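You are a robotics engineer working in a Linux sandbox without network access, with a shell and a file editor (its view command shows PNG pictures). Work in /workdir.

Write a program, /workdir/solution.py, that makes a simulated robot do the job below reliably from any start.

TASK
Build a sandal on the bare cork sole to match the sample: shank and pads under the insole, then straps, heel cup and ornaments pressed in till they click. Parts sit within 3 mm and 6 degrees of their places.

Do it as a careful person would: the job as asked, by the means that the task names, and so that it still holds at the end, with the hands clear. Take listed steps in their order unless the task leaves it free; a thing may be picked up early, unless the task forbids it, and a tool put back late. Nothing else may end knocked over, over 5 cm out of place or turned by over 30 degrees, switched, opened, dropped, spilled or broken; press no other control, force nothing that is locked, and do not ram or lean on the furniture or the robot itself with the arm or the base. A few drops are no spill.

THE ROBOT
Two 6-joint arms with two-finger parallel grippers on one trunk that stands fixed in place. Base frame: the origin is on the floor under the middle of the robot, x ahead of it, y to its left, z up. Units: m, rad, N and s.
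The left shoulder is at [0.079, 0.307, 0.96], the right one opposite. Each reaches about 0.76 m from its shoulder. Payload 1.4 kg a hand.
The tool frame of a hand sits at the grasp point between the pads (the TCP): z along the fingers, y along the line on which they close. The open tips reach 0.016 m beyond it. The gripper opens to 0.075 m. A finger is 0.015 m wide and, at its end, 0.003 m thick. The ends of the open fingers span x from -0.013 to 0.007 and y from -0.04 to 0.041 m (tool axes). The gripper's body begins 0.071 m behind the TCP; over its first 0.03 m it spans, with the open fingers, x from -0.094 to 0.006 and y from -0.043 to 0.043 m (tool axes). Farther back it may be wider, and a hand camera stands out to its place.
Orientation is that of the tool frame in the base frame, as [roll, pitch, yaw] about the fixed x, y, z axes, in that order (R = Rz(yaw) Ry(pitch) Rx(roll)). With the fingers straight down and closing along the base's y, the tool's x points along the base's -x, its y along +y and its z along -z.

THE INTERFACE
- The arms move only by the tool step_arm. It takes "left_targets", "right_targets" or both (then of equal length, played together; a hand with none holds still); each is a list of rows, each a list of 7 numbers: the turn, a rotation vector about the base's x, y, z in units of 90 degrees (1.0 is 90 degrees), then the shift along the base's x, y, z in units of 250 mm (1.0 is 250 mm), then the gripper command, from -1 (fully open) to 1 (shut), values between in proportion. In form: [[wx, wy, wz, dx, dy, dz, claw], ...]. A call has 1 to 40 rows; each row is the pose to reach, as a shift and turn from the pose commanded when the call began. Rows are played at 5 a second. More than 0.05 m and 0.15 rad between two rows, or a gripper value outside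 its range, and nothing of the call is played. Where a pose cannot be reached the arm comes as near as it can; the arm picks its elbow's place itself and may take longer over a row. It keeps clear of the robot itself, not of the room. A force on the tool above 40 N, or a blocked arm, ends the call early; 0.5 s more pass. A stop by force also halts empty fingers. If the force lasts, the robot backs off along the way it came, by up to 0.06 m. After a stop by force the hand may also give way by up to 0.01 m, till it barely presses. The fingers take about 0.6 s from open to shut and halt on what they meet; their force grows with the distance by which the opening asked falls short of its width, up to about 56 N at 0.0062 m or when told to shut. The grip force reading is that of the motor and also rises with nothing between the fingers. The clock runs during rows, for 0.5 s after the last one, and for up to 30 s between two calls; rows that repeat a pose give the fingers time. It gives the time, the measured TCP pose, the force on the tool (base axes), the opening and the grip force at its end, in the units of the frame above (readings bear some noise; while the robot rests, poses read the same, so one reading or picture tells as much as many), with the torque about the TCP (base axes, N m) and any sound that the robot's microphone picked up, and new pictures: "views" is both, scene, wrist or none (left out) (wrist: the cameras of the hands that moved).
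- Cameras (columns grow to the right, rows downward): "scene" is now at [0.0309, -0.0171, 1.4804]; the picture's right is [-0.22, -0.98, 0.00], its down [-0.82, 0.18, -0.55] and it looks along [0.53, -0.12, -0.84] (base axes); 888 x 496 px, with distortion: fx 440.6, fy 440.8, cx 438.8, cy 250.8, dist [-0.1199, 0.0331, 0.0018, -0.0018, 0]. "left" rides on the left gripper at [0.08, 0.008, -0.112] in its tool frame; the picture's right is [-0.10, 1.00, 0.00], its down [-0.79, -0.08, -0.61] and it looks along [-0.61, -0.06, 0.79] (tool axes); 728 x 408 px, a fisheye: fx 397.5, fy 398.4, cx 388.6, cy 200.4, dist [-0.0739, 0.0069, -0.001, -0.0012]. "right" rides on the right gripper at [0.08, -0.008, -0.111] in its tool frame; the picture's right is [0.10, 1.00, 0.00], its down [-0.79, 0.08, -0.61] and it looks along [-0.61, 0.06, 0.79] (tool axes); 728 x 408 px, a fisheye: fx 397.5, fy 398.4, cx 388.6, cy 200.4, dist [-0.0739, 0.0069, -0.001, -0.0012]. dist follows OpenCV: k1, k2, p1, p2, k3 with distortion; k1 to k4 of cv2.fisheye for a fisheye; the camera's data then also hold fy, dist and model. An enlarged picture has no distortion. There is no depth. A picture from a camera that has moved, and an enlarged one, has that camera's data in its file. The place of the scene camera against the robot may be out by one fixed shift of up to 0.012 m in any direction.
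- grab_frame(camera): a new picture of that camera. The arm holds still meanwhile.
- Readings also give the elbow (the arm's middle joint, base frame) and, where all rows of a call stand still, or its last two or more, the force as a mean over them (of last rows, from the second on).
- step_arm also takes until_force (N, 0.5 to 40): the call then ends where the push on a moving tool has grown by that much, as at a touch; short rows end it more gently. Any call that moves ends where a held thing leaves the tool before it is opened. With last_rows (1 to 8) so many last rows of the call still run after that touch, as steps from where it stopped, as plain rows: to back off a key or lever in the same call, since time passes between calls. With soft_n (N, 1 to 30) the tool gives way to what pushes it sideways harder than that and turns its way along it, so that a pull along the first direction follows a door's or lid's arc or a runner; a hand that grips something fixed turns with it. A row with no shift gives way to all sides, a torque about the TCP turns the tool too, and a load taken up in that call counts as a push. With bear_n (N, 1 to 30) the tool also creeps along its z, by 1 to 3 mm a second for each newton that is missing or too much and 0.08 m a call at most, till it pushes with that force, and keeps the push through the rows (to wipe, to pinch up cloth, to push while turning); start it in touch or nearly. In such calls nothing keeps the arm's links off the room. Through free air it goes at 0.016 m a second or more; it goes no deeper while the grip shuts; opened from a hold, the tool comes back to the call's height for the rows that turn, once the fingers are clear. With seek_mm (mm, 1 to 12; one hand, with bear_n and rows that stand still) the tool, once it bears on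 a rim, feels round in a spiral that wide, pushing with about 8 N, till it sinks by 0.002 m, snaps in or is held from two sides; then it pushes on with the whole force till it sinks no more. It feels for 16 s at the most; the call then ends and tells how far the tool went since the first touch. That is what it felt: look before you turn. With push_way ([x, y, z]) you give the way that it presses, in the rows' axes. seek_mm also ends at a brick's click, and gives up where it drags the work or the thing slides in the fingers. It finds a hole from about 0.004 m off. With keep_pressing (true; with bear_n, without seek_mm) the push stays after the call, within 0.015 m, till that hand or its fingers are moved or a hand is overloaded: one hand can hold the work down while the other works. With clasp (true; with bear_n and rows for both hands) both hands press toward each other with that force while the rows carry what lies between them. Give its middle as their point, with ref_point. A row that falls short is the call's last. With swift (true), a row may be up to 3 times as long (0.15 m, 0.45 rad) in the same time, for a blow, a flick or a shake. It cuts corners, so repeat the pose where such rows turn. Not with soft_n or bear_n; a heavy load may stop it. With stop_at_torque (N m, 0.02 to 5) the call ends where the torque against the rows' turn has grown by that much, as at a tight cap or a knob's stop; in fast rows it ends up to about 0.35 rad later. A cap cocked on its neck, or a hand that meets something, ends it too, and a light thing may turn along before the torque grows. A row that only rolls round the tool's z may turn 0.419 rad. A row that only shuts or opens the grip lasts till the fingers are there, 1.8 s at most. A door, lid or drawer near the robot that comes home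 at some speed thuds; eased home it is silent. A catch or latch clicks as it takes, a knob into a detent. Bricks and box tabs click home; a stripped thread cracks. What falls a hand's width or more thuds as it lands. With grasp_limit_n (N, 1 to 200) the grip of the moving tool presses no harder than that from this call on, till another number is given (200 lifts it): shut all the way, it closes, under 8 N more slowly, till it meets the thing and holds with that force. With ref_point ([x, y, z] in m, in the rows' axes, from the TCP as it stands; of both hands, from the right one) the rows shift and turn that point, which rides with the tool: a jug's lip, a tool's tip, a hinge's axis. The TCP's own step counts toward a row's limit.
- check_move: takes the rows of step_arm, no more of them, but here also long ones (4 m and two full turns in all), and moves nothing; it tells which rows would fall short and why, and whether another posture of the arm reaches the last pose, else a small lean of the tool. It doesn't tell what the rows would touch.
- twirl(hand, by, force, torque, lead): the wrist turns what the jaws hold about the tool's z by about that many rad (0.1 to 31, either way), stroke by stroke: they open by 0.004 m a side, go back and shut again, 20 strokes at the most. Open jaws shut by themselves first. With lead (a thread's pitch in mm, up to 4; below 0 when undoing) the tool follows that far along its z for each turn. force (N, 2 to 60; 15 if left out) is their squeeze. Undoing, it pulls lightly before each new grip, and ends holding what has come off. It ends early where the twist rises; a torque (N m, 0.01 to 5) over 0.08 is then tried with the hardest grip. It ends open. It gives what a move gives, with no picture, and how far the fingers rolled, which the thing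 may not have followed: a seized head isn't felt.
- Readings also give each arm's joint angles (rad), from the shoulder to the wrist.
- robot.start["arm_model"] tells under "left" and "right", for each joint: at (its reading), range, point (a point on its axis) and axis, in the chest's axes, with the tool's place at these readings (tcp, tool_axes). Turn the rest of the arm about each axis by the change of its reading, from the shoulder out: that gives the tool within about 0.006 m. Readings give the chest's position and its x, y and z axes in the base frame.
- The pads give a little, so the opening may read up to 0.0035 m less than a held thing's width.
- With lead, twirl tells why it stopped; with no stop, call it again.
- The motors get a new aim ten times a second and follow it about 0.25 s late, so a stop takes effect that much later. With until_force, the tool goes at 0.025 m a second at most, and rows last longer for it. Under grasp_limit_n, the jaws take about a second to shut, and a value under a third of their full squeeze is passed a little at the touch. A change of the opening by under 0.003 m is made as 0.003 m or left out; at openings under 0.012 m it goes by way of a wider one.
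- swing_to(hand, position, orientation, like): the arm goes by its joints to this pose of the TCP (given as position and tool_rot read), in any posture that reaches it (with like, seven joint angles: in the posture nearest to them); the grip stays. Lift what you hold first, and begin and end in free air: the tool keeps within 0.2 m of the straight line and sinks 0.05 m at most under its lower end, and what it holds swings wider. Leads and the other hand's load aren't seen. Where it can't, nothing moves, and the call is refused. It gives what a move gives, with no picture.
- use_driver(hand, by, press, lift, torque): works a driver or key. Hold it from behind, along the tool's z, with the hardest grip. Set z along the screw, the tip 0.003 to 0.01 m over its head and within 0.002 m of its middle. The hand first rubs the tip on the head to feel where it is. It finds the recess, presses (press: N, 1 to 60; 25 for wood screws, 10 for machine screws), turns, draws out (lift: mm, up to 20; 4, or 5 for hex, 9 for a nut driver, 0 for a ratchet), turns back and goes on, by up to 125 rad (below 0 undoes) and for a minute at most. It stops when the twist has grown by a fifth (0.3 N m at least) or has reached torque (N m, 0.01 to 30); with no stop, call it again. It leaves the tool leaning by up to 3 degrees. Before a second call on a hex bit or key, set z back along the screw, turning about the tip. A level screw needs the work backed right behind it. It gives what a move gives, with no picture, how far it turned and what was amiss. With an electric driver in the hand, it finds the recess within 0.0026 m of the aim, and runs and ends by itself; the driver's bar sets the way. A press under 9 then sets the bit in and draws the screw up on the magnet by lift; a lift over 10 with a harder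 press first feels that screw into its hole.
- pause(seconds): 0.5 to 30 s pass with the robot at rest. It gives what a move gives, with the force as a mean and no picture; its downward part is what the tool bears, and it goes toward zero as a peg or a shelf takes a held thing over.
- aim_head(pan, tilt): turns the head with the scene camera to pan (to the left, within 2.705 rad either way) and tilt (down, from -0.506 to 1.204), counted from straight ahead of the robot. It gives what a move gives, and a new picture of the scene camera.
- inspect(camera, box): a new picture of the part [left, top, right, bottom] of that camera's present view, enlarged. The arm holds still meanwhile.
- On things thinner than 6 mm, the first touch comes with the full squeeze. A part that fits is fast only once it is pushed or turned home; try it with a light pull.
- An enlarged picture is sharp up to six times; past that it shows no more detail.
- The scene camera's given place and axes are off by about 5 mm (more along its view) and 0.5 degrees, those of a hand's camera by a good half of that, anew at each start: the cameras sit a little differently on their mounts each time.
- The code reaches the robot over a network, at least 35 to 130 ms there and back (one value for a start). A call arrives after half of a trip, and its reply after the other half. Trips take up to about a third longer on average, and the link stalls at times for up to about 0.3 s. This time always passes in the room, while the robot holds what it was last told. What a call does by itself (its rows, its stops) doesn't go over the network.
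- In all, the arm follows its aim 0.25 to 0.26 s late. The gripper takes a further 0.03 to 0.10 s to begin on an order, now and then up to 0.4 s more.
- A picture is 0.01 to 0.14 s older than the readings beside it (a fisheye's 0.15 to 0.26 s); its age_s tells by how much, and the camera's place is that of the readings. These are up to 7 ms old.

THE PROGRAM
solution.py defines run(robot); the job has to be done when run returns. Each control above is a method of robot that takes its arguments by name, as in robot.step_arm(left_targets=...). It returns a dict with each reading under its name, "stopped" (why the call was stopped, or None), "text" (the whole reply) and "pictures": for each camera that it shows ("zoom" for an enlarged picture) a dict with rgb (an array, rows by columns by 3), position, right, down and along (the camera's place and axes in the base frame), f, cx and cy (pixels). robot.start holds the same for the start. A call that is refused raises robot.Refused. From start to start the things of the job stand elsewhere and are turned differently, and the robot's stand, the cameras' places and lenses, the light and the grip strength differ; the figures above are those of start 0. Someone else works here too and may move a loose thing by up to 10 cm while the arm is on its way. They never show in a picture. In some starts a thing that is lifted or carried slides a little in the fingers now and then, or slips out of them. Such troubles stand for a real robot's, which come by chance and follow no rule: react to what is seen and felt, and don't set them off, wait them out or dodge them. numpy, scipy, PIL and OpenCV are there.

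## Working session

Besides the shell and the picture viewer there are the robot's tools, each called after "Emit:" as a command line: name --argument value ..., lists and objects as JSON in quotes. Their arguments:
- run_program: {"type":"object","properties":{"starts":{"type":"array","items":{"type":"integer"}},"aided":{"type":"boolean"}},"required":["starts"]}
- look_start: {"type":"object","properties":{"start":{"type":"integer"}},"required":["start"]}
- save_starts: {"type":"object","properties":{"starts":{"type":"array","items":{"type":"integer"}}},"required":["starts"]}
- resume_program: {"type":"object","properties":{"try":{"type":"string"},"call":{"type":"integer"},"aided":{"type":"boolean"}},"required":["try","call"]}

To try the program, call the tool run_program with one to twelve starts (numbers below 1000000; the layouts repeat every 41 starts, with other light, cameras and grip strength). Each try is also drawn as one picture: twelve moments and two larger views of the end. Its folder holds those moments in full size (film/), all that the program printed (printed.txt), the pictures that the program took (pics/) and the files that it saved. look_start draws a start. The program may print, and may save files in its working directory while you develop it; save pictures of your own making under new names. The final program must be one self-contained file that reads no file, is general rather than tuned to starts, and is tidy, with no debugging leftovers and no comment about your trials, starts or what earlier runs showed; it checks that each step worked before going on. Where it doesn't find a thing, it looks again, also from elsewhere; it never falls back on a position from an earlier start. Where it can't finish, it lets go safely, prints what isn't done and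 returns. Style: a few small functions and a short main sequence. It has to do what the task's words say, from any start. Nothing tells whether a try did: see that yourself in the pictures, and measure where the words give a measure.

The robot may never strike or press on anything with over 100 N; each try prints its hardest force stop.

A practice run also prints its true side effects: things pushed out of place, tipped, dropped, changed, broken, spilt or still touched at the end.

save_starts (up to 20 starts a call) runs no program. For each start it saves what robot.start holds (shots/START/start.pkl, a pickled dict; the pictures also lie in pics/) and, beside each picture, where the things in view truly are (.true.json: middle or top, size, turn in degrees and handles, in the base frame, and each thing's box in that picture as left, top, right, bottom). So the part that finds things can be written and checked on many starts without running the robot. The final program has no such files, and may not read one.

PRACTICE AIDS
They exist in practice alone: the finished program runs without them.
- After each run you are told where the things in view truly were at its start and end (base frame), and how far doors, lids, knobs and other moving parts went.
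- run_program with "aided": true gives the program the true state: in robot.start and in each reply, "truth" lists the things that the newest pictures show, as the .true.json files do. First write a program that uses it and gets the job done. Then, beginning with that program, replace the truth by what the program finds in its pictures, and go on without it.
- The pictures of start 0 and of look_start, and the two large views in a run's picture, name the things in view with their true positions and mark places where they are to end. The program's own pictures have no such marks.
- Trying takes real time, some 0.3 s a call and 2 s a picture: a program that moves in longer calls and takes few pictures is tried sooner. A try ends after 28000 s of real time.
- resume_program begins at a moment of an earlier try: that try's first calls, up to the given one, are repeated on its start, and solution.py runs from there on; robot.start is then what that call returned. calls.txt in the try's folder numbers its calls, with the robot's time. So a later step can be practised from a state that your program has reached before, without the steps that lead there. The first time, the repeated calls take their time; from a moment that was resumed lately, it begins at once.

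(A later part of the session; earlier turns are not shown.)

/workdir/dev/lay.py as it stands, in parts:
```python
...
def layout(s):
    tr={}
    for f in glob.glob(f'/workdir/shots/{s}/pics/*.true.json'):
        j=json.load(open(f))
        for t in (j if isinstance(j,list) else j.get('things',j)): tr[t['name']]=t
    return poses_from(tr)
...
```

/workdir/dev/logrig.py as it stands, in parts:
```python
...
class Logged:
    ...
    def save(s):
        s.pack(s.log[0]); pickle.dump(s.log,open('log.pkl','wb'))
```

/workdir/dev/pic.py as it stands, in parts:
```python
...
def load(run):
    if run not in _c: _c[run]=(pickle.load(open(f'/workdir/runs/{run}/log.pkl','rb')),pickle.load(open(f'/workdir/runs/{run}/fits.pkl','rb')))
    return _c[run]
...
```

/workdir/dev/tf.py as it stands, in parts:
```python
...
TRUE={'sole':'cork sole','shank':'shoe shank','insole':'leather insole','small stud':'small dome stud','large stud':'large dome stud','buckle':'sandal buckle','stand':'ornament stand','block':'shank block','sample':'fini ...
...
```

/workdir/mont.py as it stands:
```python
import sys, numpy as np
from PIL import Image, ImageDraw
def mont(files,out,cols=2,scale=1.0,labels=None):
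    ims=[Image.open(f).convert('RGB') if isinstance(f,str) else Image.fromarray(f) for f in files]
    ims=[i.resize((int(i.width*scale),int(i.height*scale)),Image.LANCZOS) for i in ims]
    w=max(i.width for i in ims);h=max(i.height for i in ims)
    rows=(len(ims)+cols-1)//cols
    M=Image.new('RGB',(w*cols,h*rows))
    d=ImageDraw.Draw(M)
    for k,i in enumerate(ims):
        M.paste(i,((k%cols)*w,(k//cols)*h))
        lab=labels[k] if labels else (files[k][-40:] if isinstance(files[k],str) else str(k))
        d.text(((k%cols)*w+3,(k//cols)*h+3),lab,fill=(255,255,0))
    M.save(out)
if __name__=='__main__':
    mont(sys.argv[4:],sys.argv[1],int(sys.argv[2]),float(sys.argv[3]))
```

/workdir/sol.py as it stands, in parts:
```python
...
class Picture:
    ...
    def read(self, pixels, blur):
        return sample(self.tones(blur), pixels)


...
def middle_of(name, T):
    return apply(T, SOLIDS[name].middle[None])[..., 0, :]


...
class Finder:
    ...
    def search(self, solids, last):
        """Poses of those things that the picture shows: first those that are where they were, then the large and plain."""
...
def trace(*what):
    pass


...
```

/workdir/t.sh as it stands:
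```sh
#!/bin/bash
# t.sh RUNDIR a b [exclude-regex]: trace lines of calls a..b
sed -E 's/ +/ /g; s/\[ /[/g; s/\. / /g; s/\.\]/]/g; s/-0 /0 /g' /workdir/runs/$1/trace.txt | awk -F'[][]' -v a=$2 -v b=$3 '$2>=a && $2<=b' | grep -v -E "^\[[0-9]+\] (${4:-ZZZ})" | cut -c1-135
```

View /tmp/m.png

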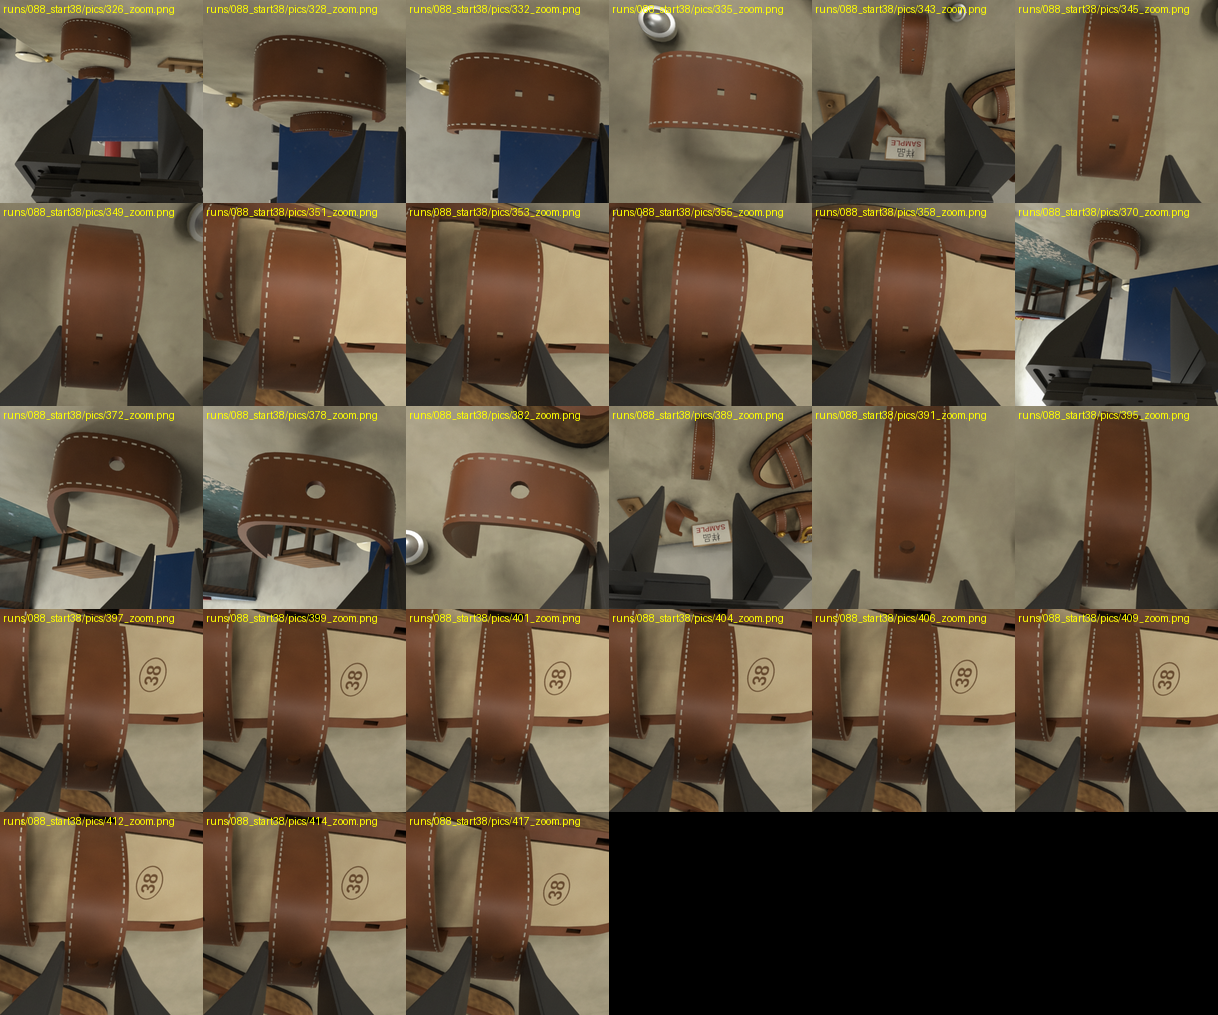

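```bash
cd /workdir; p=runs/088_start38/pics; ls $p | grep png | awk '{n=substr($1,1,3)+0; if (n>=428 && n<=520) printf "%s ", $1}'; python3 mont.py /tmp/m.png 5 0.34 $(ls $p/*_zoom.png | awk -F/ '{n=substr($NF,1,3)+0; if (n>=428 && n<=500) print}' | head -15); echo; python3 - <<'E'
import pickle,numpy as np,sys
sys.path[:0]=['/workdir','/workdir/dev']
np.set_printoptions(precision=3,suppress=True,linewidth=200)
L=pickle.load(open('/workdir/runs/089_start40/log.pkl','rb'))
print(L[1].keys())
for i in [0,1,2,3,4,5,6,36,37,45,46,47,48,53,55,56,57,58,59]:
    e=L[i]; print(i,e.get('call'),np.array(e['right_joint angles']),np.array(e['right_position']),np.array(e['right_ft_force']),e.get('stopped'),[l for l in e.get('text','').split('\n') if ':' not in l][:2])
E
```

```text
430_zoom.png 432_zoom.png 437_zoom.png 440_zoom.png 448_zoom.png 450_zoom.png 454_zoom.png 464_zoom.png 467_scene.png 468_zoom.png 469_zoom.png 470_zoom.png 471_zoom.png 472_zoom.png 473_zoom.png 474_zoom.png 475_zoom.png 476_zoom.png 479_zoom.png 484_zoom.png 488_zoom.png 492_zoom.png 497_zoom.png 500_zoom.png 504_zoom.png 506_zoom.png 511_zoom.png 514_zoom.png 517_zoom.png 
dict_keys(['stopped', 'text', 'time_s', 'left_position', 'left_tool_rot', 'left_ft_force', 'left_moment', 'left_width', 'left_finger_force', 'left_joint angles', 'left_elbow', 'right_position', 'right_tool_rot', 'right_ft_force', 'right_moment', 'right_width', 'right_finger_force', 'right_joint angles', 'right_elbow', 'chest position', 'chest axes', 'head pan, tilt', 'truth', 'pictures', 'call', 'args', 'n', 'wall'])
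0 start [0.513 0.244 0.    1.613 1.297 1.567 0.508] [ 0.306 -0.136  0.965] [ 0.   0.  -0.4] None []
1 swing_to [0.513 0.244 0.    1.611 1.297 1.567 0.508] [ 0.306 -0.136  0.965] [0.5 0.2 0.3] None []
2 swing_to [0.513 0.244 0.    1.611 1.297 1.567 0.508] [ 0.306 -0.136  0.965] [0.6 0.2 0.8] None []
3 step_arm [0.513 0.244 0.    1.611 1.297 1.567 0.508] [ 0.306 -0.136  0.965] [-0.2 -0.1 -0.1] None []
4 step_arm [0.513 0.244 0.    1.611 1.297 1.567 0.508] [ 0.306 -0.136  0.965] [0.6 0.  0.1] None []
5 step_arm [-1.094 -0.557  0.     2.007  1.463  1.576  0.019] [ 0.119 -0.414  1.029] [ 1.4  2.1 -1.7] None []
6 step_arm [-1.096 -0.557  0.     2.007  1.463  1.578  0.009] [ 0.118 -0.414  1.029] [ 0.3  1.2 -1.4] None []
36 step_arm [0.712 0.464 0.    1.349 1.183 1.435 1.122] [0.327 0.011 0.962] [-0.1 -0.1 -1.5] None []
37 step_arm [0.71  0.464 0.    1.346 1.192 1.435 1.122] [0.326 0.01  0.962] [-2.4 -0.9 -1.2] None []
45 step_arm [ 0.759  0.531  0.     1.517  1.122  1.67  -0.534] [ 0.344 -0.085  0.893] [-2.1 -2.3 -0.1] None []
46 step_arm [ 0.96   0.789  0.     0.988  1.522  2.007 -1.581] [ 0.395 -0.013  0.951] [2.6 3.6 1. ] None []
47 step_arm [ 0.96   0.789  0.     0.991  1.496  2.005 -1.581] [ 0.398 -0.009  0.949] [ 0.9  0.8 -0.1] None []
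48 step_arm [ 0.552  0.284  0.     1.751  1.042  1.335 -1.389] [ 0.358 -0.121  0.911] [-0.4 -0.7 -0.4] None []
53 step_arm [ 0.984  0.363  0.     1.695  1.035  2.079 -1.332] [ 0.356 -0.068  0.946] [-0.1 -1.2 -0.1] None []
55 step_arm [-0.555 -0.312  0.     1.897  1.464  1.695 -0.339] [ 0.182 -0.417  1.028] [ 0.9 -0.5  1.3] None []
56 step_arm [-1.105 -0.548  0.     1.976  1.524  1.553  0.007] [ 0.116 -0.405  1.036] [ 0.4  0.1 -0.2] None []
57 step_arm [-1.107 -0.55   0.     1.977  1.503  1.557  0.002] [ 0.117 -0.409  1.035] [-0.9 -0.2  0. ] None []
58 step_arm [-1.096 -0.548  0.     1.976  1.524  1.552  0.005] [ 0.117 -0.404  1.035] [-1.4  0.1 -0.2] None []
59 step_arm [-1.096 -0.548  0.     1.976  1.503  1.553  0.005] [ 0.119 -0.409  1.035] [ 1.2 -0.3  0.2] None []
```

View /tmp/m.png

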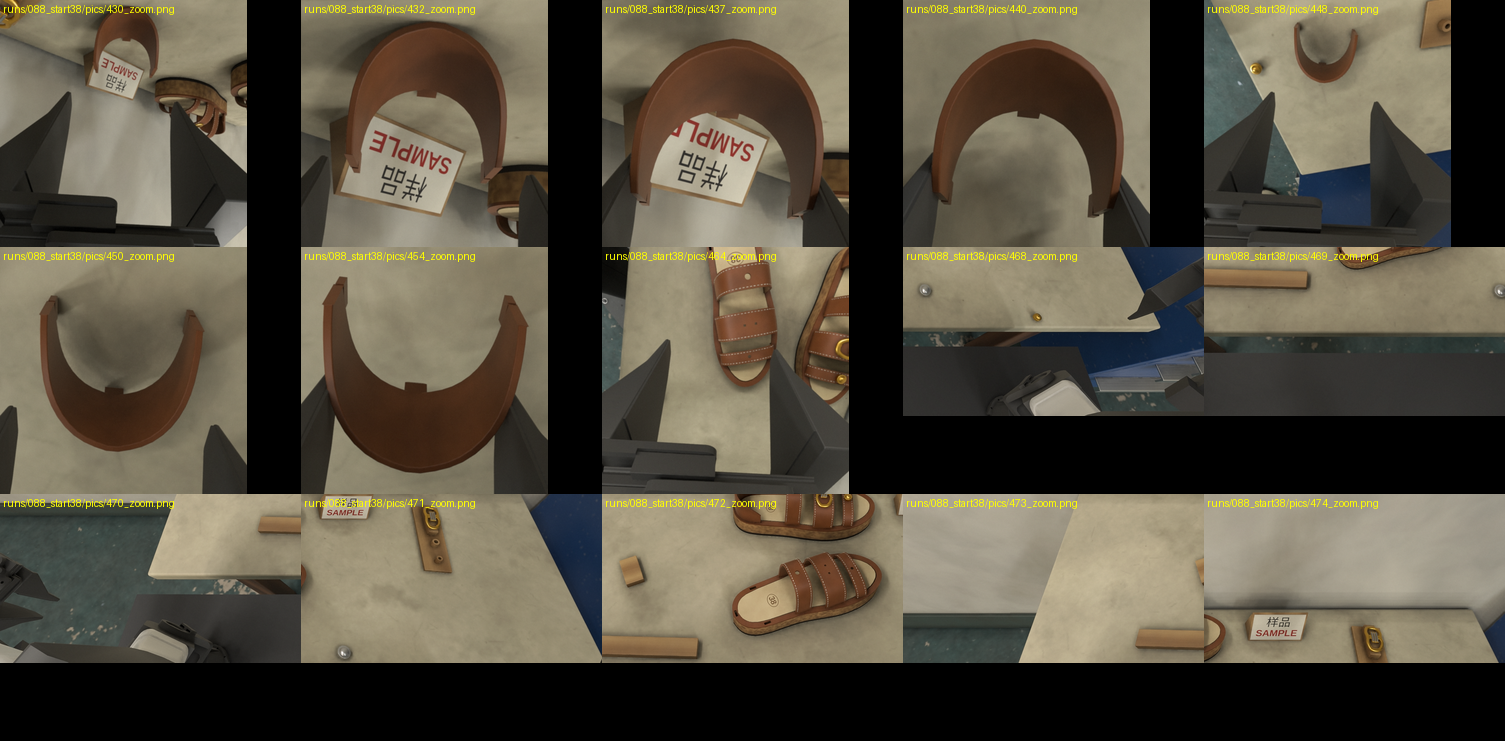

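Emit:
run_program --starts '[38]' --aided true

```text
start 38: the program ran to its end; ended at 1197 s after 600 calls; force stops 0; side effects: none; picture: runs/090_start38/film.png
truly, at the start (base frame, m): cork sole middle [0.402, -0.079, 0.757], turned -158.0 degrees; shoe shank middle [0.449, 0.216, 0.755], turned -158.0 degrees; heel pad middle [0.525, 0.162, 0.744], turned 1.0 degrees; forefoot pad middle [0.568, 0.291, 0.744], turned -69.0 degrees; leather insole middle [0.313, 0.203, 0.756], turned 179.0 degrees; heel cup middle [0.506, -0.36, 0.763], turned -50.0 degrees; toe strap middle [0.461, -0.258, 0.749], turned -166.0 degrees; wide strap middle [0.339, -0.363, 0.757], turned 165.0 degrees; instep strap middle [0.316, -0.555, 0.753], turned 137.0 degrees; small dome stud middle [0.238, -0.455, 0.747], turned 165.0 degrees; sandal buckle middle [0.56, -0.47, 0.762], turned 174.0 degrees; large dome stud middle [0.291, -0.252, 0.747], turned -171.0 degrees; insole rest middle [0.314, 0.205, 0.747], turned -91.0 degrees; sample sign middle [0.59, -0.305, 0.765], turned -90.0 degrees; ornament stand middle [0.523, -0.466, 0.749], turned -96.0 degrees; shank block middle [0.449, 0.216, 0.746], turned -68.0 degrees
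truly, at the end (base frame, m): cork sole middle [0.402, -0.078, 0.757], turned -159.0 degrees; shoe shank middle [0.397, -0.062, 0.768], turned -158.0 degrees; forefoot pad middle [0.422, -0.128, 0.766], turned 22.0 degrees; leather insole middle [0.402, -0.078, 0.773], turned -158.0 degrees; heel cup middle [0.366, 0.015, 0.793], turned -159.0 degrees; toe strap middle [0.427, -0.148, 0.782], turned -158.0 degrees; wide strap middle [0.414, -0.105, 0.791], turned -159.0 degrees; instep strap middle [0.396, -0.057, 0.802], turned -159.0 degrees; small dome stud middle [0.427, -0.148, 0.802], turned 115.0 degrees; sandal buckle middle [0.414, -0.105, 0.818], turned -159.0 degrees; large dome stud middle [0.396, -0.057, 0.842], turned 123.0 degrees; insole rest middle [0.314, 0.205, 0.747], turned -91.0 degrees
heel cup: it slipped out of the fingers
small stud: the small stud is not where it was
small stud: the hand does not get to the small stud
```

```bash
cd /workdir; grep -n "BUILT\|TROUBLE\|gripped heel cup\|put down\|WALL" runs/090_start38/trace.txt | cut -c1-150 | tail -22; cat > /tmp/path.py <<'E'
import pickle,numpy as np,sys
np.set_printoptions(precision=3,suppress=True,linewidth=200)
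L=pickle.load(open(f'/workdir/runs/{sys.argv[1]}/log.pkl','rb'))
side=sys.argv[4]
for i in range(int(sys.argv[2]),int(sys.argv[3])):
    e=L[i]
    if e['call']=='inspect': continue
    rows=e['args'].get(side+'_targets')
    s=''
    if rows is not None:
        r=np.array(rows)[:,3:6]*.25+L[i-1][side+'_position']
        s=f"rows {len(r)} minx {r[:,0].min():.3f} maxz {r[:,2].max():.3f}"
    t=[x for x in e.get('truth') or [] if x['name']==sys.argv[5]]
    print(i,e['call'][:5],round(e['time_s'],1),np.array(e[side+'_position']),e[side+'_width'],s,e.get('stopped') or '',e.get('heard',''),t[0]['centre'] if t else '')
E
```

```text
161:[233] BUILT insole TRUE [-0.   0.  -0.1] yaw 0.0 tilt 0
173:[247] put down [-1.1 -0.2 -1.  -1.6  0.7 -1.1]
183:[262] put down [-0.6  1.3 -1.5  5.7  4.1  0.4]
206:[290] BUILT toe strap TRUE [-0.6  0.7 -0.2] yaw 0.0 tilt 0
217:[305] put down [  2.6  -0.5  11.4  20.7  18.2 -12.4]
248:[340] BUILT wide strap TRUE [-0.8  0.3 -0.1] yaw 0.0 tilt 0
256:[353] put down [ 0.6 -1.2  0.8 -1.3  9.6 -4.9]
284:[386] BUILT instep strap TRUE [ 0.4  0.8 -0.2] yaw -1.0 tilt 0
291:[393] gripped heel cup 67.0 68.13250205314193 26.8
294:[399] put down [ -1.5  -2.1   1.6 -11.7   8.9  -2.3]
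299:[409] gripped heel cup 59.7 62.15145061522714 27.0
301:[413] TROUBLE it slipped out of the fingers
309:[425] gripped heel cup 67.0 68.13250205314193 26.4
312:[431] put down [ 1.6  1.8  1.5  6.8 -4.8  1.3]
317:[443] gripped heel cup 59.7 60.9630927622607 27.0
337:[464] BUILT heel cup TRUE [ 0.4  0.7 -0.1] yaw 0.0 tilt 0
342:[470] TROUBLE the small stud is not where it was
357:[485] TROUBLE the hand does not get to the small stud
396:[527] BUILT small stud TRUE [0.6 0.1 0.4] yaw -86.0 tilt 0
429:[561] BUILT buckle TRUE [-0.3  0.5  1.1] yaw 0.0 tilt 0
471:[598] BUILT large stud TRUE [ 0.  -0.4  0.4] yaw -78.0 tilt 0
484:[600] WALL 870 MB 477
```

```bash
cd /workdir; python3 /tmp/path.py 090_start38 388 450 right "heel cup"; python3 - <<'E'
import json,glob
for n in (448,450,454,464):
    print(n, json.load(open(f'/workdir/runs/088_start38/pics/{n}_zoom.json'))['position'])
E
uptime; nproc; cat dev/lean.py | head -30; grep -n "CHECKPOINT" runs/090_start38/trace.txt | cut -c1-80
```

```text
448 [0.3437, -0.3851, 0.9961]
450 [0.3468, -0.3827, 0.9353]
454 [0.345, -0.3834, 0.9245]
464 [0.3666, -0.1154, 1.0805]
 12:44:22 up 19:57,  0 users,  load average: 0.32, 0.43, 0.80
2
import sys,glob,pickle
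std=set("stopped text time_s truth pictures call args n wall heard".split())
for d in sorted(sum((glob.glob(f'/workdir/runs/{p}*') for p in sys.argv[1:]),[])):
    try: L=pickle.load(open(d+'/log.pkl','rb'))
    except Exception: continue
    out=[]
    for e in L[1:]:
        for k in e:
            if k in std or k.startswith(('left_','right_','chest','head pan')) or 'joints allow' in k or 'times; it' in k: continue
            out.append(f"{e['n']}: {k}: {str(e[k])[:70]}")
        if e.get('stopped'): out.append(f"{e['n']}: STOP {e['stopped'][:60]}")
        if e.get('heard') and e['heard']!='snap': out.append(f"{e['n']}: HEARD {e['heard']}")
    print('==',d.split('/')[-1],len(out)); [print('  ',o) for o in out[:7]]
14:[60] CHECKPOINT calibrated t 131.4 wall 87
35:[85] CHECKPOINT shank t 175.1 wall 110
59:[111] CHECKPOINT heel pad t 216.2 wall 142
112:[183] CHECKPOINT forefoot pad t 355.2 wall 231
162:[233] CHECKPOINT insole t 436.7 wall 290
207:[290] CHECKPOINT toe strap t 548.8 wall 370
249:[340] CHECKPOINT wide strap t 640.6 wall 444
285:[386] CHECKPOINT instep strap t 730.9 wall 515
338:[464] CHECKPOINT heel cup t 885.6 wall 620
397:[527] CHECKPOINT small stud t 1027.9 wall 733
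430:[561] CHECKPOINT buckle t 1106.2 wall 794
472:[598] CHECKPOINT large stud t 1191.3 wall 868Traceback (most recent call last):
  File "/tmp/path.py", line 11, in <module>
    r=np.array(rows)[:,3:6]*.25+L[i-1][side+'_position']
                                ~~~~~~^^^^^^^^^^^^^^^^^^
KeyError: 'right_position'
```

```bash
cd /workdir; sed -i "s/L\[i-1\]\[side+'_position'\]/[x for x in L[:i] if side+'_position' in x][-1][side+'_position']/" /tmp/path.py; python3 /tmp/path.py 090_start38 388 450 right "heel cup"; ./t.sh 090_start38 388 446 | head -50
```

```text
389 step_ 742.2 [ 0.484 -0.385  0.815] 0.0751 rows 5 minx 0.474 maxz 0.833   [0.506, -0.36, 0.763]
391 step_ 745.1 [ 0.504 -0.366  0.788] 0.0751 rows 8 minx 0.488 maxz 0.809   [0.506, -0.36, 0.763]
392 step_ 746.5 [ 0.504 -0.365  0.788] 0.0751 rows 4 minx 0.503 maxz 0.792   [0.506, -0.36, 0.763]
393 step_ 747.9 [ 0.504 -0.365  0.788] 0.067 rows 2 minx 0.504 maxz 0.788   [0.506, -0.36, 0.763]
394 step_ 749.8 [ 0.504 -0.365  0.815] 0.067 rows 7 minx 0.504 maxz 0.822   [0.506, -0.36, 0.79]
396 step_ 755.1 [ 0.33  -0.432  0.785] 0.067 rows 20 minx 0.327 maxz 0.888   [0.327, -0.451, 0.785]
397 step_ 756.2 [ 0.329 -0.432  0.786] 0.067 rows 3 minx 0.330 maxz 0.790   [0.326, -0.451, 0.785]
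399 step_ 759.0 [ 0.331 -0.433  0.769] 0.067 rows 10 minx 0.328 maxz 0.782   [0.329, -0.453, 0.769]
400 step_ 760.2 [ 0.331 -0.434  0.769] 0.067 rows 3 minx 0.329 maxz 0.773   [0.329, -0.453, 0.769]
401 step_ 761.2 [ 0.331 -0.434  0.769] 0.0751 rows 2 minx 0.331 maxz 0.769   [0.329, -0.452, 0.769]
402 step_ 763.1 [ 0.334 -0.427  0.794] 0.0751 rows 7 minx 0.330 maxz 0.798   [0.329, -0.452, 0.769]
403 step_ 768.6 [ 0.297 -0.436  0.853] 0.0721 rows 20 minx 0.289 maxz 0.856   [0.329, -0.452, 0.769]
404 step_ 771.4 [ 0.325 -0.466  0.886] 0.0721 rows 11 minx 0.300 maxz 0.887   [0.329, -0.452, 0.769]
406 step_ 774.2 [ 0.325 -0.466  0.825] 0.0721 rows 5 minx 0.326 maxz 0.853   [0.329, -0.452, 0.769]
408 step_ 777.1 [ 0.325 -0.466  0.789] 0.0721 rows 8 minx 0.321 maxz 0.818   [0.329, -0.452, 0.769]
409 step_ 778.7 [ 0.325 -0.466  0.79 ] 0.0597 rows 2 minx 0.325 maxz 0.789   [0.328, -0.452, 0.769]
410 step_ 780.6 [ 0.325 -0.465  0.815] 0.0597 rows 7 minx 0.325 maxz 0.820   [0.328, -0.451, 0.794]
412 step_ 783.6 [ 0.33  -0.432  0.887] 0.03 rows 20 minx 0.315 maxz 0.923 stopped in row 5 (right hand): the held thing left the tool; the commanded pose is now the measured one  [0.325, -0.443, 0.764]
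413 swing 784.3 [ 0.329 -0.432  0.887] 0.01    [0.337, -0.442, 0.764]
414 step_ 785.3 [ 0.329 -0.432  0.887] 0.0 rows 2 minx 0.329 maxz 0.887   [0.338, -0.442, 0.764]
415 step_ 786.5 [ 0.329 -0.432  0.887] 0.0 rows 3 minx 0.329 maxz 0.887   [0.329, -0.442, 0.764]
416 step_ 787.8 [ 0.329 -0.432  0.887] 0.0716 rows 2 minx 0.329 maxz 0.887   [0.33, -0.442, 0.763]
417 step_ 789.8 [ 0.327 -0.43   0.912] 0.0716 rows 7 minx 0.328 maxz 0.917   [0.331, -0.442, 0.763]
418 step_ 793.7 [ 0.313 -0.491  0.938] 0.0745 rows 11 minx 0.311 maxz 0.938   [0.331, -0.442, 0.763]
420 step_ 806.3 [ 0.327 -0.49   0.817] 0.0745 rows 11 minx 0.317 maxz 0.925   [0.331, -0.442, 0.763]
422 step_ 808.9 [ 0.325 -0.478  0.805] 0.0745 rows 4 minx 0.326 maxz 0.804   [0.331, -0.442, 0.763]
424 step_ 812.5 [ 0.323 -0.452  0.78 ] 0.0745 rows 7 minx 0.324 maxz 0.800   [0.331, -0.442, 0.763]
425 step_ 814.2 [ 0.323 -0.452  0.78 ] 0.067 rows 2 minx 0.323 maxz 0.780   [0.33, -0.443, 0.763]
426 step_ 816.0 [ 0.325 -0.453  0.804] 0.067 rows 6 minx 0.323 maxz 0.810   [0.331, -0.444, 0.787]
428 step_ 821.2 [ 0.344 -0.21   0.868] 0.067 rows 20 minx 0.308 maxz 0.890   [0.355, -0.202, 0.855]
429 step_ 824.6 [ 0.287 -0.066  0.797] 0.067 rows 14 minx 0.285 maxz 0.872   [0.291, -0.055, 0.788]
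431 step_ 828.1 [ 0.286 -0.064  0.777] 0.067 rows 11 minx 0.285 maxz 0.794   [0.29, -0.053, 0.769]
432 step_ 829.3 [ 0.287 -0.064  0.778] 0.067 rows 3 minx 0.288 maxz 0.782   [0.29, -0.053, 0.769]
433 step_ 830.4 [ 0.287 -0.064  0.778] 0.0751 rows 2 minx 0.287 maxz 0.778   [0.29, -0.053, 0.769]
434 step_ 832.5 [ 0.286 -0.071  0.801] 0.0751 rows 7 minx 0.287 maxz 0.807   [0.289, -0.053, 0.769]
435 step_ 838.1 [ 0.21  -0.416  1.   ] 0.0751 rows 20 minx 0.209 maxz 1.003   [0.289, -0.053, 0.769]
436 step_ 840.2 [ 0.126 -0.422  1.033] 0.0751 rows 8 minx 0.124 maxz 1.033   [0.289, -0.053, 0.769]
437 step_ 845.1 [ 0.126 -0.422  1.033] 0.0751    [0.289, -0.053, 0.769]
438 step_ 846.7 [ 0.126 -0.422  1.033] 0.0751    [0.289, -0.053, 0.769]
440 step_ 850.3 [ 0.126 -0.422  1.033] 0.0751    [0.289, -0.053, 0.769]
442 step_ 853.2 [ 0.126 -0.422  1.034] 0.0751    [0.289, -0.053, 0.769]
443 step_ 854.8 [ 0.126 -0.422  1.034] 0.0751    [0.292, -0.053, 0.769]
444 step_ 856.8 [ 0.126 -0.422  1.034] 0.0751    [0.291, -0.054, 0.793]
446 step_ 860.5 [ 0.126 -0.423  1.034] 0.0751    [0.365, 0.013, 0.815]
448 step_ 863.9 [ 0.126 -0.423  1.034] 0.0751    [0.369, 0.015, 0.808]
[388] heel cup r q 0.87 n 438 [-3.6 -1 -2.8 -1.2 1 0.5]
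[388] sign r q 0.88 n 442 [-2.6 -7.4 -0.3 -1.1 0.8 -0.8]
[390] heel cup r q 0.89 n 442 [1.4 2.8 0.6 0.3 -0.8 -0.2]
[391] at grasp [-0.4 0.3 1.3 -0.8 -1.9 1.1]
[392] at grasp [-0.2 -0.4 0.5 0.8 0.1 -1.8]
[393] gripped heel cup 67.0 68.13250205314193 26.8
[395] hold heel cup r q 0.88 n 679 [-0.5 -0.2 0.7 0.2 0.1 -0.1]
[398] hold heel cup r q 0.94 n 680 [-0.1 -0.1 -0.1 0 0 -0.1]
[399] put down [-1.5 -2.1 1.6 -11.7 8.9 -2.3]
[405] heel cup r q 0.91 n 432 [0.4 -2.1 -1.8 -1.5 0.8 -0.4]
[405] small stud r q 0.87 n 373 [1.7 5.8 -0.9 0 0 -0.2]
[407] heel cup r q 0.87 n 442 [0 0.4 0.5 0.4 -0.2 0.3]
[408] at grasp [1 -0.4 1 -3.1 -4.3 -3 ]
[409] gripped heel cup 59.7 62.15145061522714 27.0
[411] hold heel cup r q 0.90 n 703 [0.5 0.5 0.3 -0.2 -0.1 0.2]
[413] TROUBLE it slipped out of the fingers
[419] stand r q 0.94 n 372 [-6.7 9.6 0.1 -0.2 0.3 -1.2]
[419] small stud r q 0.03 n 39 [-0.7 2.1 0 0 0 0 ]
[419] scan [32.9 -44.4 74 ] {'heel cup': array([328., -441., 760])}
[421] heel cup r q 0.92 n 448 [-1.2 0.5 -1.8 0.4 0.5 0.1]
[421] small stud r q 0.92 n 373 [-2.9 3.5 -1.2 0 -0.1 0 ]
[423] heel cup r q 0.84 n 455 [-0.4 -0.5 1 -0.3 0.1 0 ]
[424] at grasp [1 -1.6 0.6 -4.5 -5.3 1.7]
[425] gripped heel cup 67.0 68.13250205314193 26.4
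[427] hold heel cup r q 0.93 n 704 [0.2 0.1 0.1 -0.7 -0.5 0.4]
[430] hold heel cup r q 0.81 n 694 [-0.2 0.2 -0.1 -0.3 0.1 0.3]
[431] put down [1.6 1.8 1.5 6.8 -4.8 1.3]
[439] heel cup l q 0.98 n 344 [2.9 -5.4 -0.7 0 0.3 -1.5]
[439] sole l q 0.85 n 183 [0.9 -1.4 2 0.1 -0.6 0.3]
[441] heel cup l q 0.95 n 330 [-0.2 0.3 2.1 -0.2 -0.1 0.1]
[442] at grasp [-1.3 -0.3 0.9 -2.3 -3.9 -0.9]
[443] gripped heel cup 59.7 60.9630927622607 27.0
[445] hold heel cup l q 0.95 n 490 [-0.1 -0.9 0.6 -0.3 -0.3 0.6]
```

```bash
cd /workdir; cat > /tmp/slips.py <<'E'
import pickle,numpy as np,sys,glob,re
sys.path[:0]=['/workdir','/workdir/dev']
from tf import TRUE
np.set_printoptions(precision=0,suppress=True,linewidth=200)
n=0
for d in sorted(glob.glob('/workdir/runs/0[6789]*')):
    try: L=pickle.load(open(d+'/log.pkl','rb')); tr=open(d+'/trace.txt').read()
    except Exception: continue
    if len(L)<400: continue
    n+=1
    grips=[(int(a),b) for a,b in re.findall(r'\[(\d+)\] gripped ([a-z ]+) ',tr)]
    for i,e in enumerate(L):
        if 'left the tool' in (e.get('stopped') or ''):
            side='left' if 'left hand' in e['stopped'] else 'right'
            name=[b for a,b in grips if a<i][-1]
            ts=[x for f in L[i:i+7] for x in f.get('truth') or [] if x['name'].startswith(TRUE.get(name,name))]
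            p=np.array(e[side+'_position'])
            row=re.search(r'row (\d+)',e['stopped']).group(1)
            print(d[-12:],i,name[:9].ljust(9),'row',row,(p*1e3).round(),((np.array(ts[-1]['centre'])-p)*1e3).round() if ts else None)
print(n)
E
python3 /tmp/slips.py | sort -k3,4 | cut -c1-90
```

```text
80
086_start151 509 buckle    row 5 [ 512. -113.  864.] [-136.   -9. -120.]
085_start142 130 forefoot  row 3 [582. 416. 781.] [ 24.   6. -37.]
/063_start41 640 heel cup  row 7 [ 477. -323.  910.] [ -20.  -21. -141.]
/063_start48 459 heel cup  row 12 [471. 215. 850.] [-78.  -6. -86.]
/075_start94 475 heel cup  row 6 [ 523. -142.  844.] [-32.  -1. -49.]
/090_start38 412 heel cup  row 5 [ 330. -432.  887.] [   2.  -10. -124.]
081_start125 371 heel cup  row 15 [483.  86. 836.] [ -8. -45. -32.]
081_start127 369 heel cup  row 7 [330. 130. 796.] [ 179. -172.  -32.]
084_start132 416 heel cup  row 5 [513. 154. 792.] [ 11. -21.   1.]
084_start138 105 heel pad  row 5 [268. 168. 786.] [ -1.  10. -42.]
081_start123 289 insole    row 2 [507. 156. 764.] [ -9. -15. -22.]
085_start143 194 insole    row 12 [451. 288. 905.] [  37.  -47. -150.]
/060_start24 325 instep st row 5 [ 370. -472.  839.] [-17.  25. -86.]
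/060_start24 343 instep st row 14 [ 367. -478.  808.] [ 28. -13. -55.]
/078_start91 381 instep st row 6 [ 446. -243.  820.] [-29. -65. -67.]
/063_start45 643 large stu row 2 [328. -23. 768.] [ 17.  20. -21.]
/063_start45 670 large stu row 5 [351.  22. 845.] [-36. -90. -98.]
/075_start93 713 large stu row 12 [363. -98. 919.] [   1.   -6. -172.]
081_start124 260 toe strap row 19 [ 298. -471.  796.] [ 40. -27. -47.]
/063_start48 280 wide stra row 16 [ 410. -102.  840.] [ 12.  50. -73.]
081_start124 339 wide stra row 12 [ 400. -425.  799.] [ 26. -10. -42.]
086_start151 298 wide stra row 6 [319. -95. 798.] [-15.  28. -41.]
```

```bash
cd /workdir; cat ed.py; ls dev | tr '\n' ' '; ls shots | tr '\n' ' '; python3 - <<'E'
import pickle,glob,numpy as np,sys
sys.path[:0]=['/workdir','/workdir/dev']
import sol
np.set_printoptions(precision=3,suppress=True,linewidth=200)
O=[]
for f in glob.glob('/workdir/runs/0[789]*/state*.pkl'):
    try: st=pickle.load(open(f,'rb'))
    except Exception as e: continue
    if not st['built']: O+=[h['offsets'] for h in st['hands']]
O=np.array(O); print(len(O),O.mean(0),O.std(0),O.min(0),O.max(0))
np.save('/tmp/offsets.npy',O)
E
```

```text
def sub(f,a,b,n=1):
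    import glob
    f=glob.glob(f'/workdir/src/{f}*')[0]
    s=open(f).read(); assert a in s,(f,a); open(f,'w').write(s.replace(a,b) if n==0 else s.replace(a,b,n))
def between(f,a,b,new):
    import glob
    f=glob.glob(f'/workdir/src/{f}*')[0]
    s=open(f).read(); i=s.index(a); j=s.index(b,i+1) if b else len(s); open(f,'w').write(s[:i]+new+s[j:])
__pycache__ absent.py aimbias.py aims.py an1.py arm0.py b1.py b2.py b3.py b4.py ba.py bk.py blocked.py buckle.pkl buckle2.pkl c1.py c2.py cache_top.py caldata.py calfit.py caltest.py caltest2.py cow.py crop.py crops.py cu.py cup.pkl cupfit.py cuppress.py dbg100.py dbg88.py dbg91.py dbg99.py dbgfind.py dbgp.py dbgp2.py dbgp3.py dbgtop.py downs.py drift.py elbow.py exp.py falls.py fb.py fs.py fs2.py fs3.py gstat.py harness.py hp.py ht.py instep.pkl js.py kin.py kin2.py lay.py lay0.py lean.py leg.py logrig.py m_cup.py m_cup2.py m_finger.py m_orn.py m_orn2.py m_orn3.py m_sole.py m_sole2.py m_strap.py moves.py padbias.py padbias2.py padbias3.py pads.py pads2.py pads3.py pic.py pop.py press.py replay.py res.py res2.py res3.py samples.py show.py side.py slid.py sole.pkl sole2.pkl sole3.pkl st.py st2.py stand.py stitch.py studfeat.py studfeat2.py studfeat3.py studfeat4.py studset.py studshow.py t1.py t2.py t3.py t4.py t5.py t6.py t7.py t_cal.py t_flip.py t_hold.py t_ins.py t_ins2.py t_orn.py t_orn2.py t_pad.py t_pad2.py t_pad3.py t_rng.py t_shiny.py tbody.py tf.py tf2.py tfind.py tg.py tilts.py tip.py tlean.py toe.pkl tp.py tp2.py tp3.py tplate.py tr.py trk.py tscan.py tseat.py tsilver.py tstudhold.py tstudhold2.py tstudhold3.py tsurvey.py unwrap.py vp.py why.py wide.pkl x0.py x_ins.py x_touch.py 0 1 10 11 12 13 14 15 16 17 18 19 2 20 21 22 23 24 25 26 27 28 29 3 4 5 6 7 8 9 128 [-0.    -0.001  0.011  0.009  0.005 -0.007] [0.009 0.005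 0.006 0.047 0.022 0.042] [-0.024 -0.013 -0.019 -0.1   -0.04  -0.073] [0.023 0.016 0.026 0.134 0.07  0.106]
```

Emit:
save_starts --starts '[30,31,32,33,34,35,36,37,38,39,40]'

```text
shots/30: start.pkl, pics/000_scene.true.json, pics/000_right.true.json, pics/000_left.true.json
shots/31: start.pkl, pics/000_scene.true.json, pics/000_right.true.json, pics/000_left.true.json
shots/32: start.pkl, pics/000_scene.true.json, pics/000_right.true.json, pics/000_left.true.json
shots/33: start.pkl, pics/000_scene.true.json, pics/000_right.true.json, pics/000_left.true.json
shots/34: start.pkl, pics/000_scene.true.json, pics/000_right.true.json, pics/000_left.true.json
shots/35: start.pkl, pics/000_scene.true.json, pics/000_right.true.json, pics/000_left.true.json
shots/36: start.pkl, pics/000_scene.true.json, pics/000_right.true.json, pics/000_left.true.json
shots/37: start.pkl, pics/000_scene.true.json, pics/000_right.true.json, pics/000_left.true.json
shots/38: start.pkl, pics/000_scene.true.json, pics/000_right.true.json, pics/000_left.true.json
shots/39: start.pkl, pics/000_scene.true.json, pics/000_right.true.json, pics/000_left.true.json
shots/40: start.pkl, pics/000_scene.true.json, pics/000_right.true.json, pics/000_left.true.json
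```

```bash
cd /workdir; cat dev/lay.py; cat dev/tp3.py | head -60; cat dev/why.py | head -40; sed -n 1,30p dev/tf.py; grep -n "^TABLE\|^SUPPORTS\|^TILTS\|^def lying\|^def perched\|^def settled" -A3 src/*
```

```text
from tf import *
import glob
NAMES={**{n:n for n in SOLIDS},**TRUE,'rest':'insole rest','sign':'sample sign'}
def poses_from(tr):
    P={}
    for n,k in NAMES.items():
        k=[x for kk,x in tr.items() if kk.startswith(k)]
        if not k: continue
        t=k[0]; yaw=np.radians(t['yaw']+{'stand':180,'sign':90,'block':90,'rest':90}.get(n,0))
        if t['size'][0]<t['size'][1] and n=='rest': yaw-=np.pi/2
        if t['size'][0]>t['size'][1] and n=='block': yaw-=np.pi/2
        P[n]=lying(n,t['tilt'],*t['centre'][:2],yaw,t['foot_top_z'][0]-.74)
    return P
def layout(s):
    tr={}
    for f in glob.glob(f'/workdir/shots/{s}/pics/*.true.json'):
        j=json.load(open(f))
        for t in (j if isinstance(j,list) else j.get('things',j)): tr[t['name']]=t
    return poses_from(tr)
if __name__=='__main__':
    F=pickle.load(open('/workdir/v/found.pkl','rb'))
    for s in range(30):
        P=layout(s); m=np.array([middle_of(n,T) for n,T in P.items()])
        print(s,[n for n in SOLIDS if n not in P],m.min(0)[:2],m.max(0)[:2],P['sole'][:2,3] if 'sole' in P else None,F[s][0].ravel() if s in F else '')
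from tp import *
for s in map(int,sys.argv[1:]):
    tab,P=full(s); built=(); out=[]
    for n in ORDER[:4]:
        things=lambda:[(sandal(built) if k=='sole' else SOLIDS[k],T) for k,T in P.items() if k!=n]
        room=Room(tab,things()); seat=P['sole']@SEATS[n]
        plan=Plan(ARMS,n,P[n],seat,room); txt=''; T=P[n]
        try:
          for k in range(5):
            a,g,tool=plan.choose(T,room,0); grip=g.T; Tt=tool@inv(g.T)
            goal,done=plan.goal(a,g,grip)
            txt+=(' ' if k==0 else ',')+desc(a,g,Tt)+f'({a.inverse(tool)[0][2]:.2f}>{a.inverse(goal@g.T)[0][2]:.2f})'; T=settled(n,goal)
            if done: break
        except Trouble as e: txt+=' FAIL '+str(e)[:8]
        best=max(((a.inverse(S@g.T)[0][2],desc(a,g,S)) for a in ARMS for g in grasps_of(n) if g.final for S in plan.seats if np.isfinite(posture_costs(a,room,(S@g.T)[None],g.opening)[0])),default=(0,''))
        out.append(n[:4]+txt+f' best {best[0]:.2f} {best[1]}'); del P[n]
        built+=(n,)
    S=P['sole']; print(s,f'x {S[0,3]:.2f} y {S[1,3]:.2f} yaw {np.degrees(np.arctan2(S[1,0],S[0,0])):.0f}',' | '.join(out),flush=True)
import sys,pickle; sys.path[:0]=['/workdir']
from sol import *
from tp import ARMS,desc
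np.set_printoptions(precision=2,suppress=True,linewidth=200)
st=pickle.load(open('/workdir/runs/059_start20/state326.pkl','rb')); P=st['poses']; L=pickle.load(open('/workdir/runs/059_start20/log.pkl','rb'))
tr={}
for e in L:
    for t in e.get('truth') or []: tr[t['name']]=t
for k,t in tr.items():
    if 'insole' in k: print(k,t['centre'],t['yaw'],t['tilt'])
t=[t for k,t in tr.items() if k=='leather insole'][0]
name='insole'; T=lying(name,0,.441,.255,np.radians(t['yaw']))
print(middle_of('rest',P['rest']), np.degrees(np.arctan2(P['rest'][1,0],P['rest'][0,0])), SOLIDS['rest'].high, SOLIDS['rest'].low)
room=Room(st['table'],[(sandal(st['built']) if k=='sole' else SOLIDS[k],shift(0,0,-.002*(k in('rest','block','stand')))@X) for k,X in P.items() if k!=name])
plan=Plan(ARMS,name,T,P['sole']@SEATS[name],room); plan.consider_stops(); print(len(plan.stops))
for i,g in enumerate(grasps_of(name)):
    for j,a in enumerate(ARMS):
        tool=(T@g.T)[None]; q,play=a.inverse(tool)
        if play[0]>.04: print(i,a.side,desc(a,g,T),g.cost,g.opening,posture_costs(a,room,tool,g.opening),np.array(room.clearance(a,q,hand_balls(g.opening))).T*1e3,plan.ahead[j,i])
from ba import *
import time
TRUE={'sole':'cork sole','shank':'shoe shank','insole':'leather insole','small stud':'small dome stud','large stud':'large dome stud','buckle':'sandal buckle','stand':'ornament stand','block':'shank block','sample':'finished sandal'}
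def truth_of(L):
    d={}
    for e in L:
        for t in e.get('truth',[]): d[t['name']]=t
    return d
if __name__=='__main__':
  ims=[]
  for r in sys.argv[1:]:
    d,T,tr=pickle.load(open(f'/workdir/v/top_{r}.pkl','rb')); v=Picture(d,T)
    t=time.time(); tab=find_table(v); F=Finder(v,tab); im=v.rgb.copy(); sc={}
    f0=F.find
    def find(n,*a):
        x=f0(n,*a); sc[n]=x[0]; return x
    F.find=find
    P=F.search(SOLIDS,{}); out=[]; off=middle_of('sole',P['sole'])-tr['cork sole']['centre'] if 'sole' in P else 0
    for n in sum(SEARCH_ORDER,()):
        k=[x for kk,x in tr.items() if kk.startswith(TRUE.get(n,n)) or (n=='sign' and 'sign' in kk)]
        e=np.linalg.norm((middle_of(n,P[n])-k[0]['centre']-off)[:2])*1e3 if k and n in P else -1
        out.append(f"{n[:8]} {sc[n]:.2f}/{e:.0f}{'' if n in P and e<8 else ' !!'}")
        if n in P:
            for x in Outline(v,SOLIDS[n],P[n],(),400).pixels: cv2.circle(im,tuple(x.astype(int)),1,(0,255,0),-1)
    print(r,tab.ravel(),round(time.time()-t),'s',' | '.join(out))
    a=v.pixels(np.c_[tab,[.74,.74]]).astype(int); cv2.rectangle(im,tuple(a[0]),tuple(a[1]),(255,0,0),2)
    ims.append(im[100:1300])
  mont(ims,'/workdir/v/m.png',2,0.33)
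src/40_find.py:5:TABLE_Z, TABLE_SIZE = 0.74, np.array([0.42, 1.2])
src/40_find.py:6:TILTS = {**dict.fromkeys(PADS, (0, 90)), **dict.fromkeys(ARCHES, (90, 0, 180)), "heel cup": (90, 0, -148),
src/40_find.py-7-         "small stud": (0, 43, 90, 140, 180), "large stud": (0, 32, 90, 180), "buckle": (0, 90, 180)}
src/40_find.py:8:SUPPORTS = {"shank": ("block", 0.012), "insole": ("rest", 0.014), "buckle": ("stand", 0.018)}
src/40_find.py-9-STUDS = ("small stud", "large stud")
src/40_find.py-10-ROUND = ("heel pad", *STUDS)
src/40_find.py-11-SEARCH_ORDER = (("sole",), ("sample",), ("insole", "buckle", "shank", *PADS), ("stand",), ("sign",),
--
src/40_find.py:17:def lying(name, tilt, x=0.0, y=0.0, yaw=0.0, level=0.0, prop=PROPS[0]):
src/40_find.py-18-    """Pose of a thing that rests, tilted by so many degrees and perhaps propped up, with its middle over (x, y)."""
src/40_find.py-19-    solid, R = SOLIDS[name], prop @ turn(0, np.radians(tilt))
src/40_find.py-20-    base = np.r_[(R @ solid.middle)[:2], (solid.points @ R[2]).min()]
--
src/40_find.py:48:def settled(name, T):
src/40_find.py-49-    """The resting pose that is nearest to T."""
src/40_find.py-50-    x, y, _ = middle_of(name, T)
src/40_find.py-51-    tilt = -tilt_of(T) if name == "heel cup" and T[2, 1] < 0 else tilt_of(T)
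--
src/40_find.py:62:def perched(name, T):
src/40_find.py-63-    """Whether a part lies on or against another thing."""
src/40_find.py-64-    rest = settled(name, T)
src/40_find.py-65-    heights = np.sort(apply(np.array([afloat(name, T), rest]), SOLIDS[name].points)[..., 2])
```

```bash
cd /workdir; cat dev/tp.py; python3 - <<'E'
import sys; sys.path[:0]=['/workdir','/workdir/dev']
from lay import *
np.set_printoptions(precision=3,suppress=True,linewidth=200)
for s in range(30,41):
    P=layout(s); print(s,[n for n in SOLIDS if n not in P], {n:middle_of(n,P[n])[:2] for n in ('sign','sample','stand') if n in P})
E
```

```text
from lay import *
class A(Arm):
    failed=()
    def __init__(s,side): super().__init__(side); s.joints=TUCKED.copy()
ARMS=[A('left'),A('right')]
ORDER=['shank','heel pad','forefoot pad','insole','toe strap','wide strap','instep strap','heel cup','small stud','buckle','large stud']
def full(s):
    P=layout(s); m=np.array([middle_of(n,T) for n,T in P.items()]); far=max(m[:,0].max()+.055,.6); y=(m[:,1].min()+m[:,1].max())/2
    far=max(far,P['sole'][0,3]+.2)
    for k in('block','rest','stand'):
        if k in P: P[k]=shift(0,0,-.002)@P[k]
    return np.array([[far-.42,y-.6],[far,y+.6]]),P
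def desc(a,g,T): 
    z=(T@g.T)[:3,2]; return f"{a.side[0]}{np.degrees(np.arccos(-z[2])):.0f}"
if __name__=='__main__':
  for s in map(int,sys.argv[1:]):
    tab,P=full(s); built=(); out=[]; t=time.time()
    for n in ORDER:
        if n in P:
            things=lambda:[(sandal(built) if k=='sole' else SOLIDS[k],T) for k,T in P.items() if k!=n]
            room=Room(tab,things()); seat=P['sole']@SEATS[n]
            plan=Plan(ARMS,n,P[n],seat,room); txt=''; T=P[n]
            try:
              for k in range(5):
                a,g,tool=plan.choose(T,room,0); grip=g.T; Tt=tool@inv(g.T)
                goal,done=plan.goal(a,g,grip)
                txt+=(' ' if k==0 else ',')+desc(a,g,Tt)+'>'+desc(a,g,goal)[1:]; T=settled(n,goal)
                if done: break
              else: txt+=' LOOP'
            except Trouble as e: txt+=' FAIL '+str(e)[:8]
            out.append(n[:4]+txt); del P[n]
        built+=(n,)
    print(s,round(time.time()-t),'s',' | '.join(out),flush=True)
30 ['sign', 'sample'] {'stand': array([ 0.594, -0.408])}
31 ['stand', 'sign', 'sample'] {}
32 ['sign'] {'sample': array([ 0.654, -0.006]), 'stand': array([ 0.574, -0.282])}
33 ['block'] {'sign': array([ 0.59 , -0.205]), 'sample': array([0.566, 0.009]), 'stand': array([ 0.437, -0.277])}
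34 ['stand'] {'sign': array([ 0.64 , -0.205]), 'sample': array([0.622, 0.071])}
35 ['stand', 'sign'] {'sample': array([0.487, 0.169])}
36 ['block'] {'sign': array([ 0.54 , -0.305]), 'sample': array([ 0.527, -0.111]), 'stand': array([ 0.446, -0.409])}
37 ['buckle'] {'sign': array([ 0.64 , -0.155]), 'sample': array([0.599, 0.121]), 'stand': array([ 0.581, -0.25 ])}
38 ['sample'] {'sign': array([ 0.59 , -0.305]), 'stand': array([ 0.523, -0.466])}
39 ['sign'] {'sample': array([0.62, 0.  ]), 'stand': array([ 0.555, -0.371])}
40 ['sign'] {'sample': array([ 0.522, -0.047]), 'stand': array([ 0.358, -0.291])}
```

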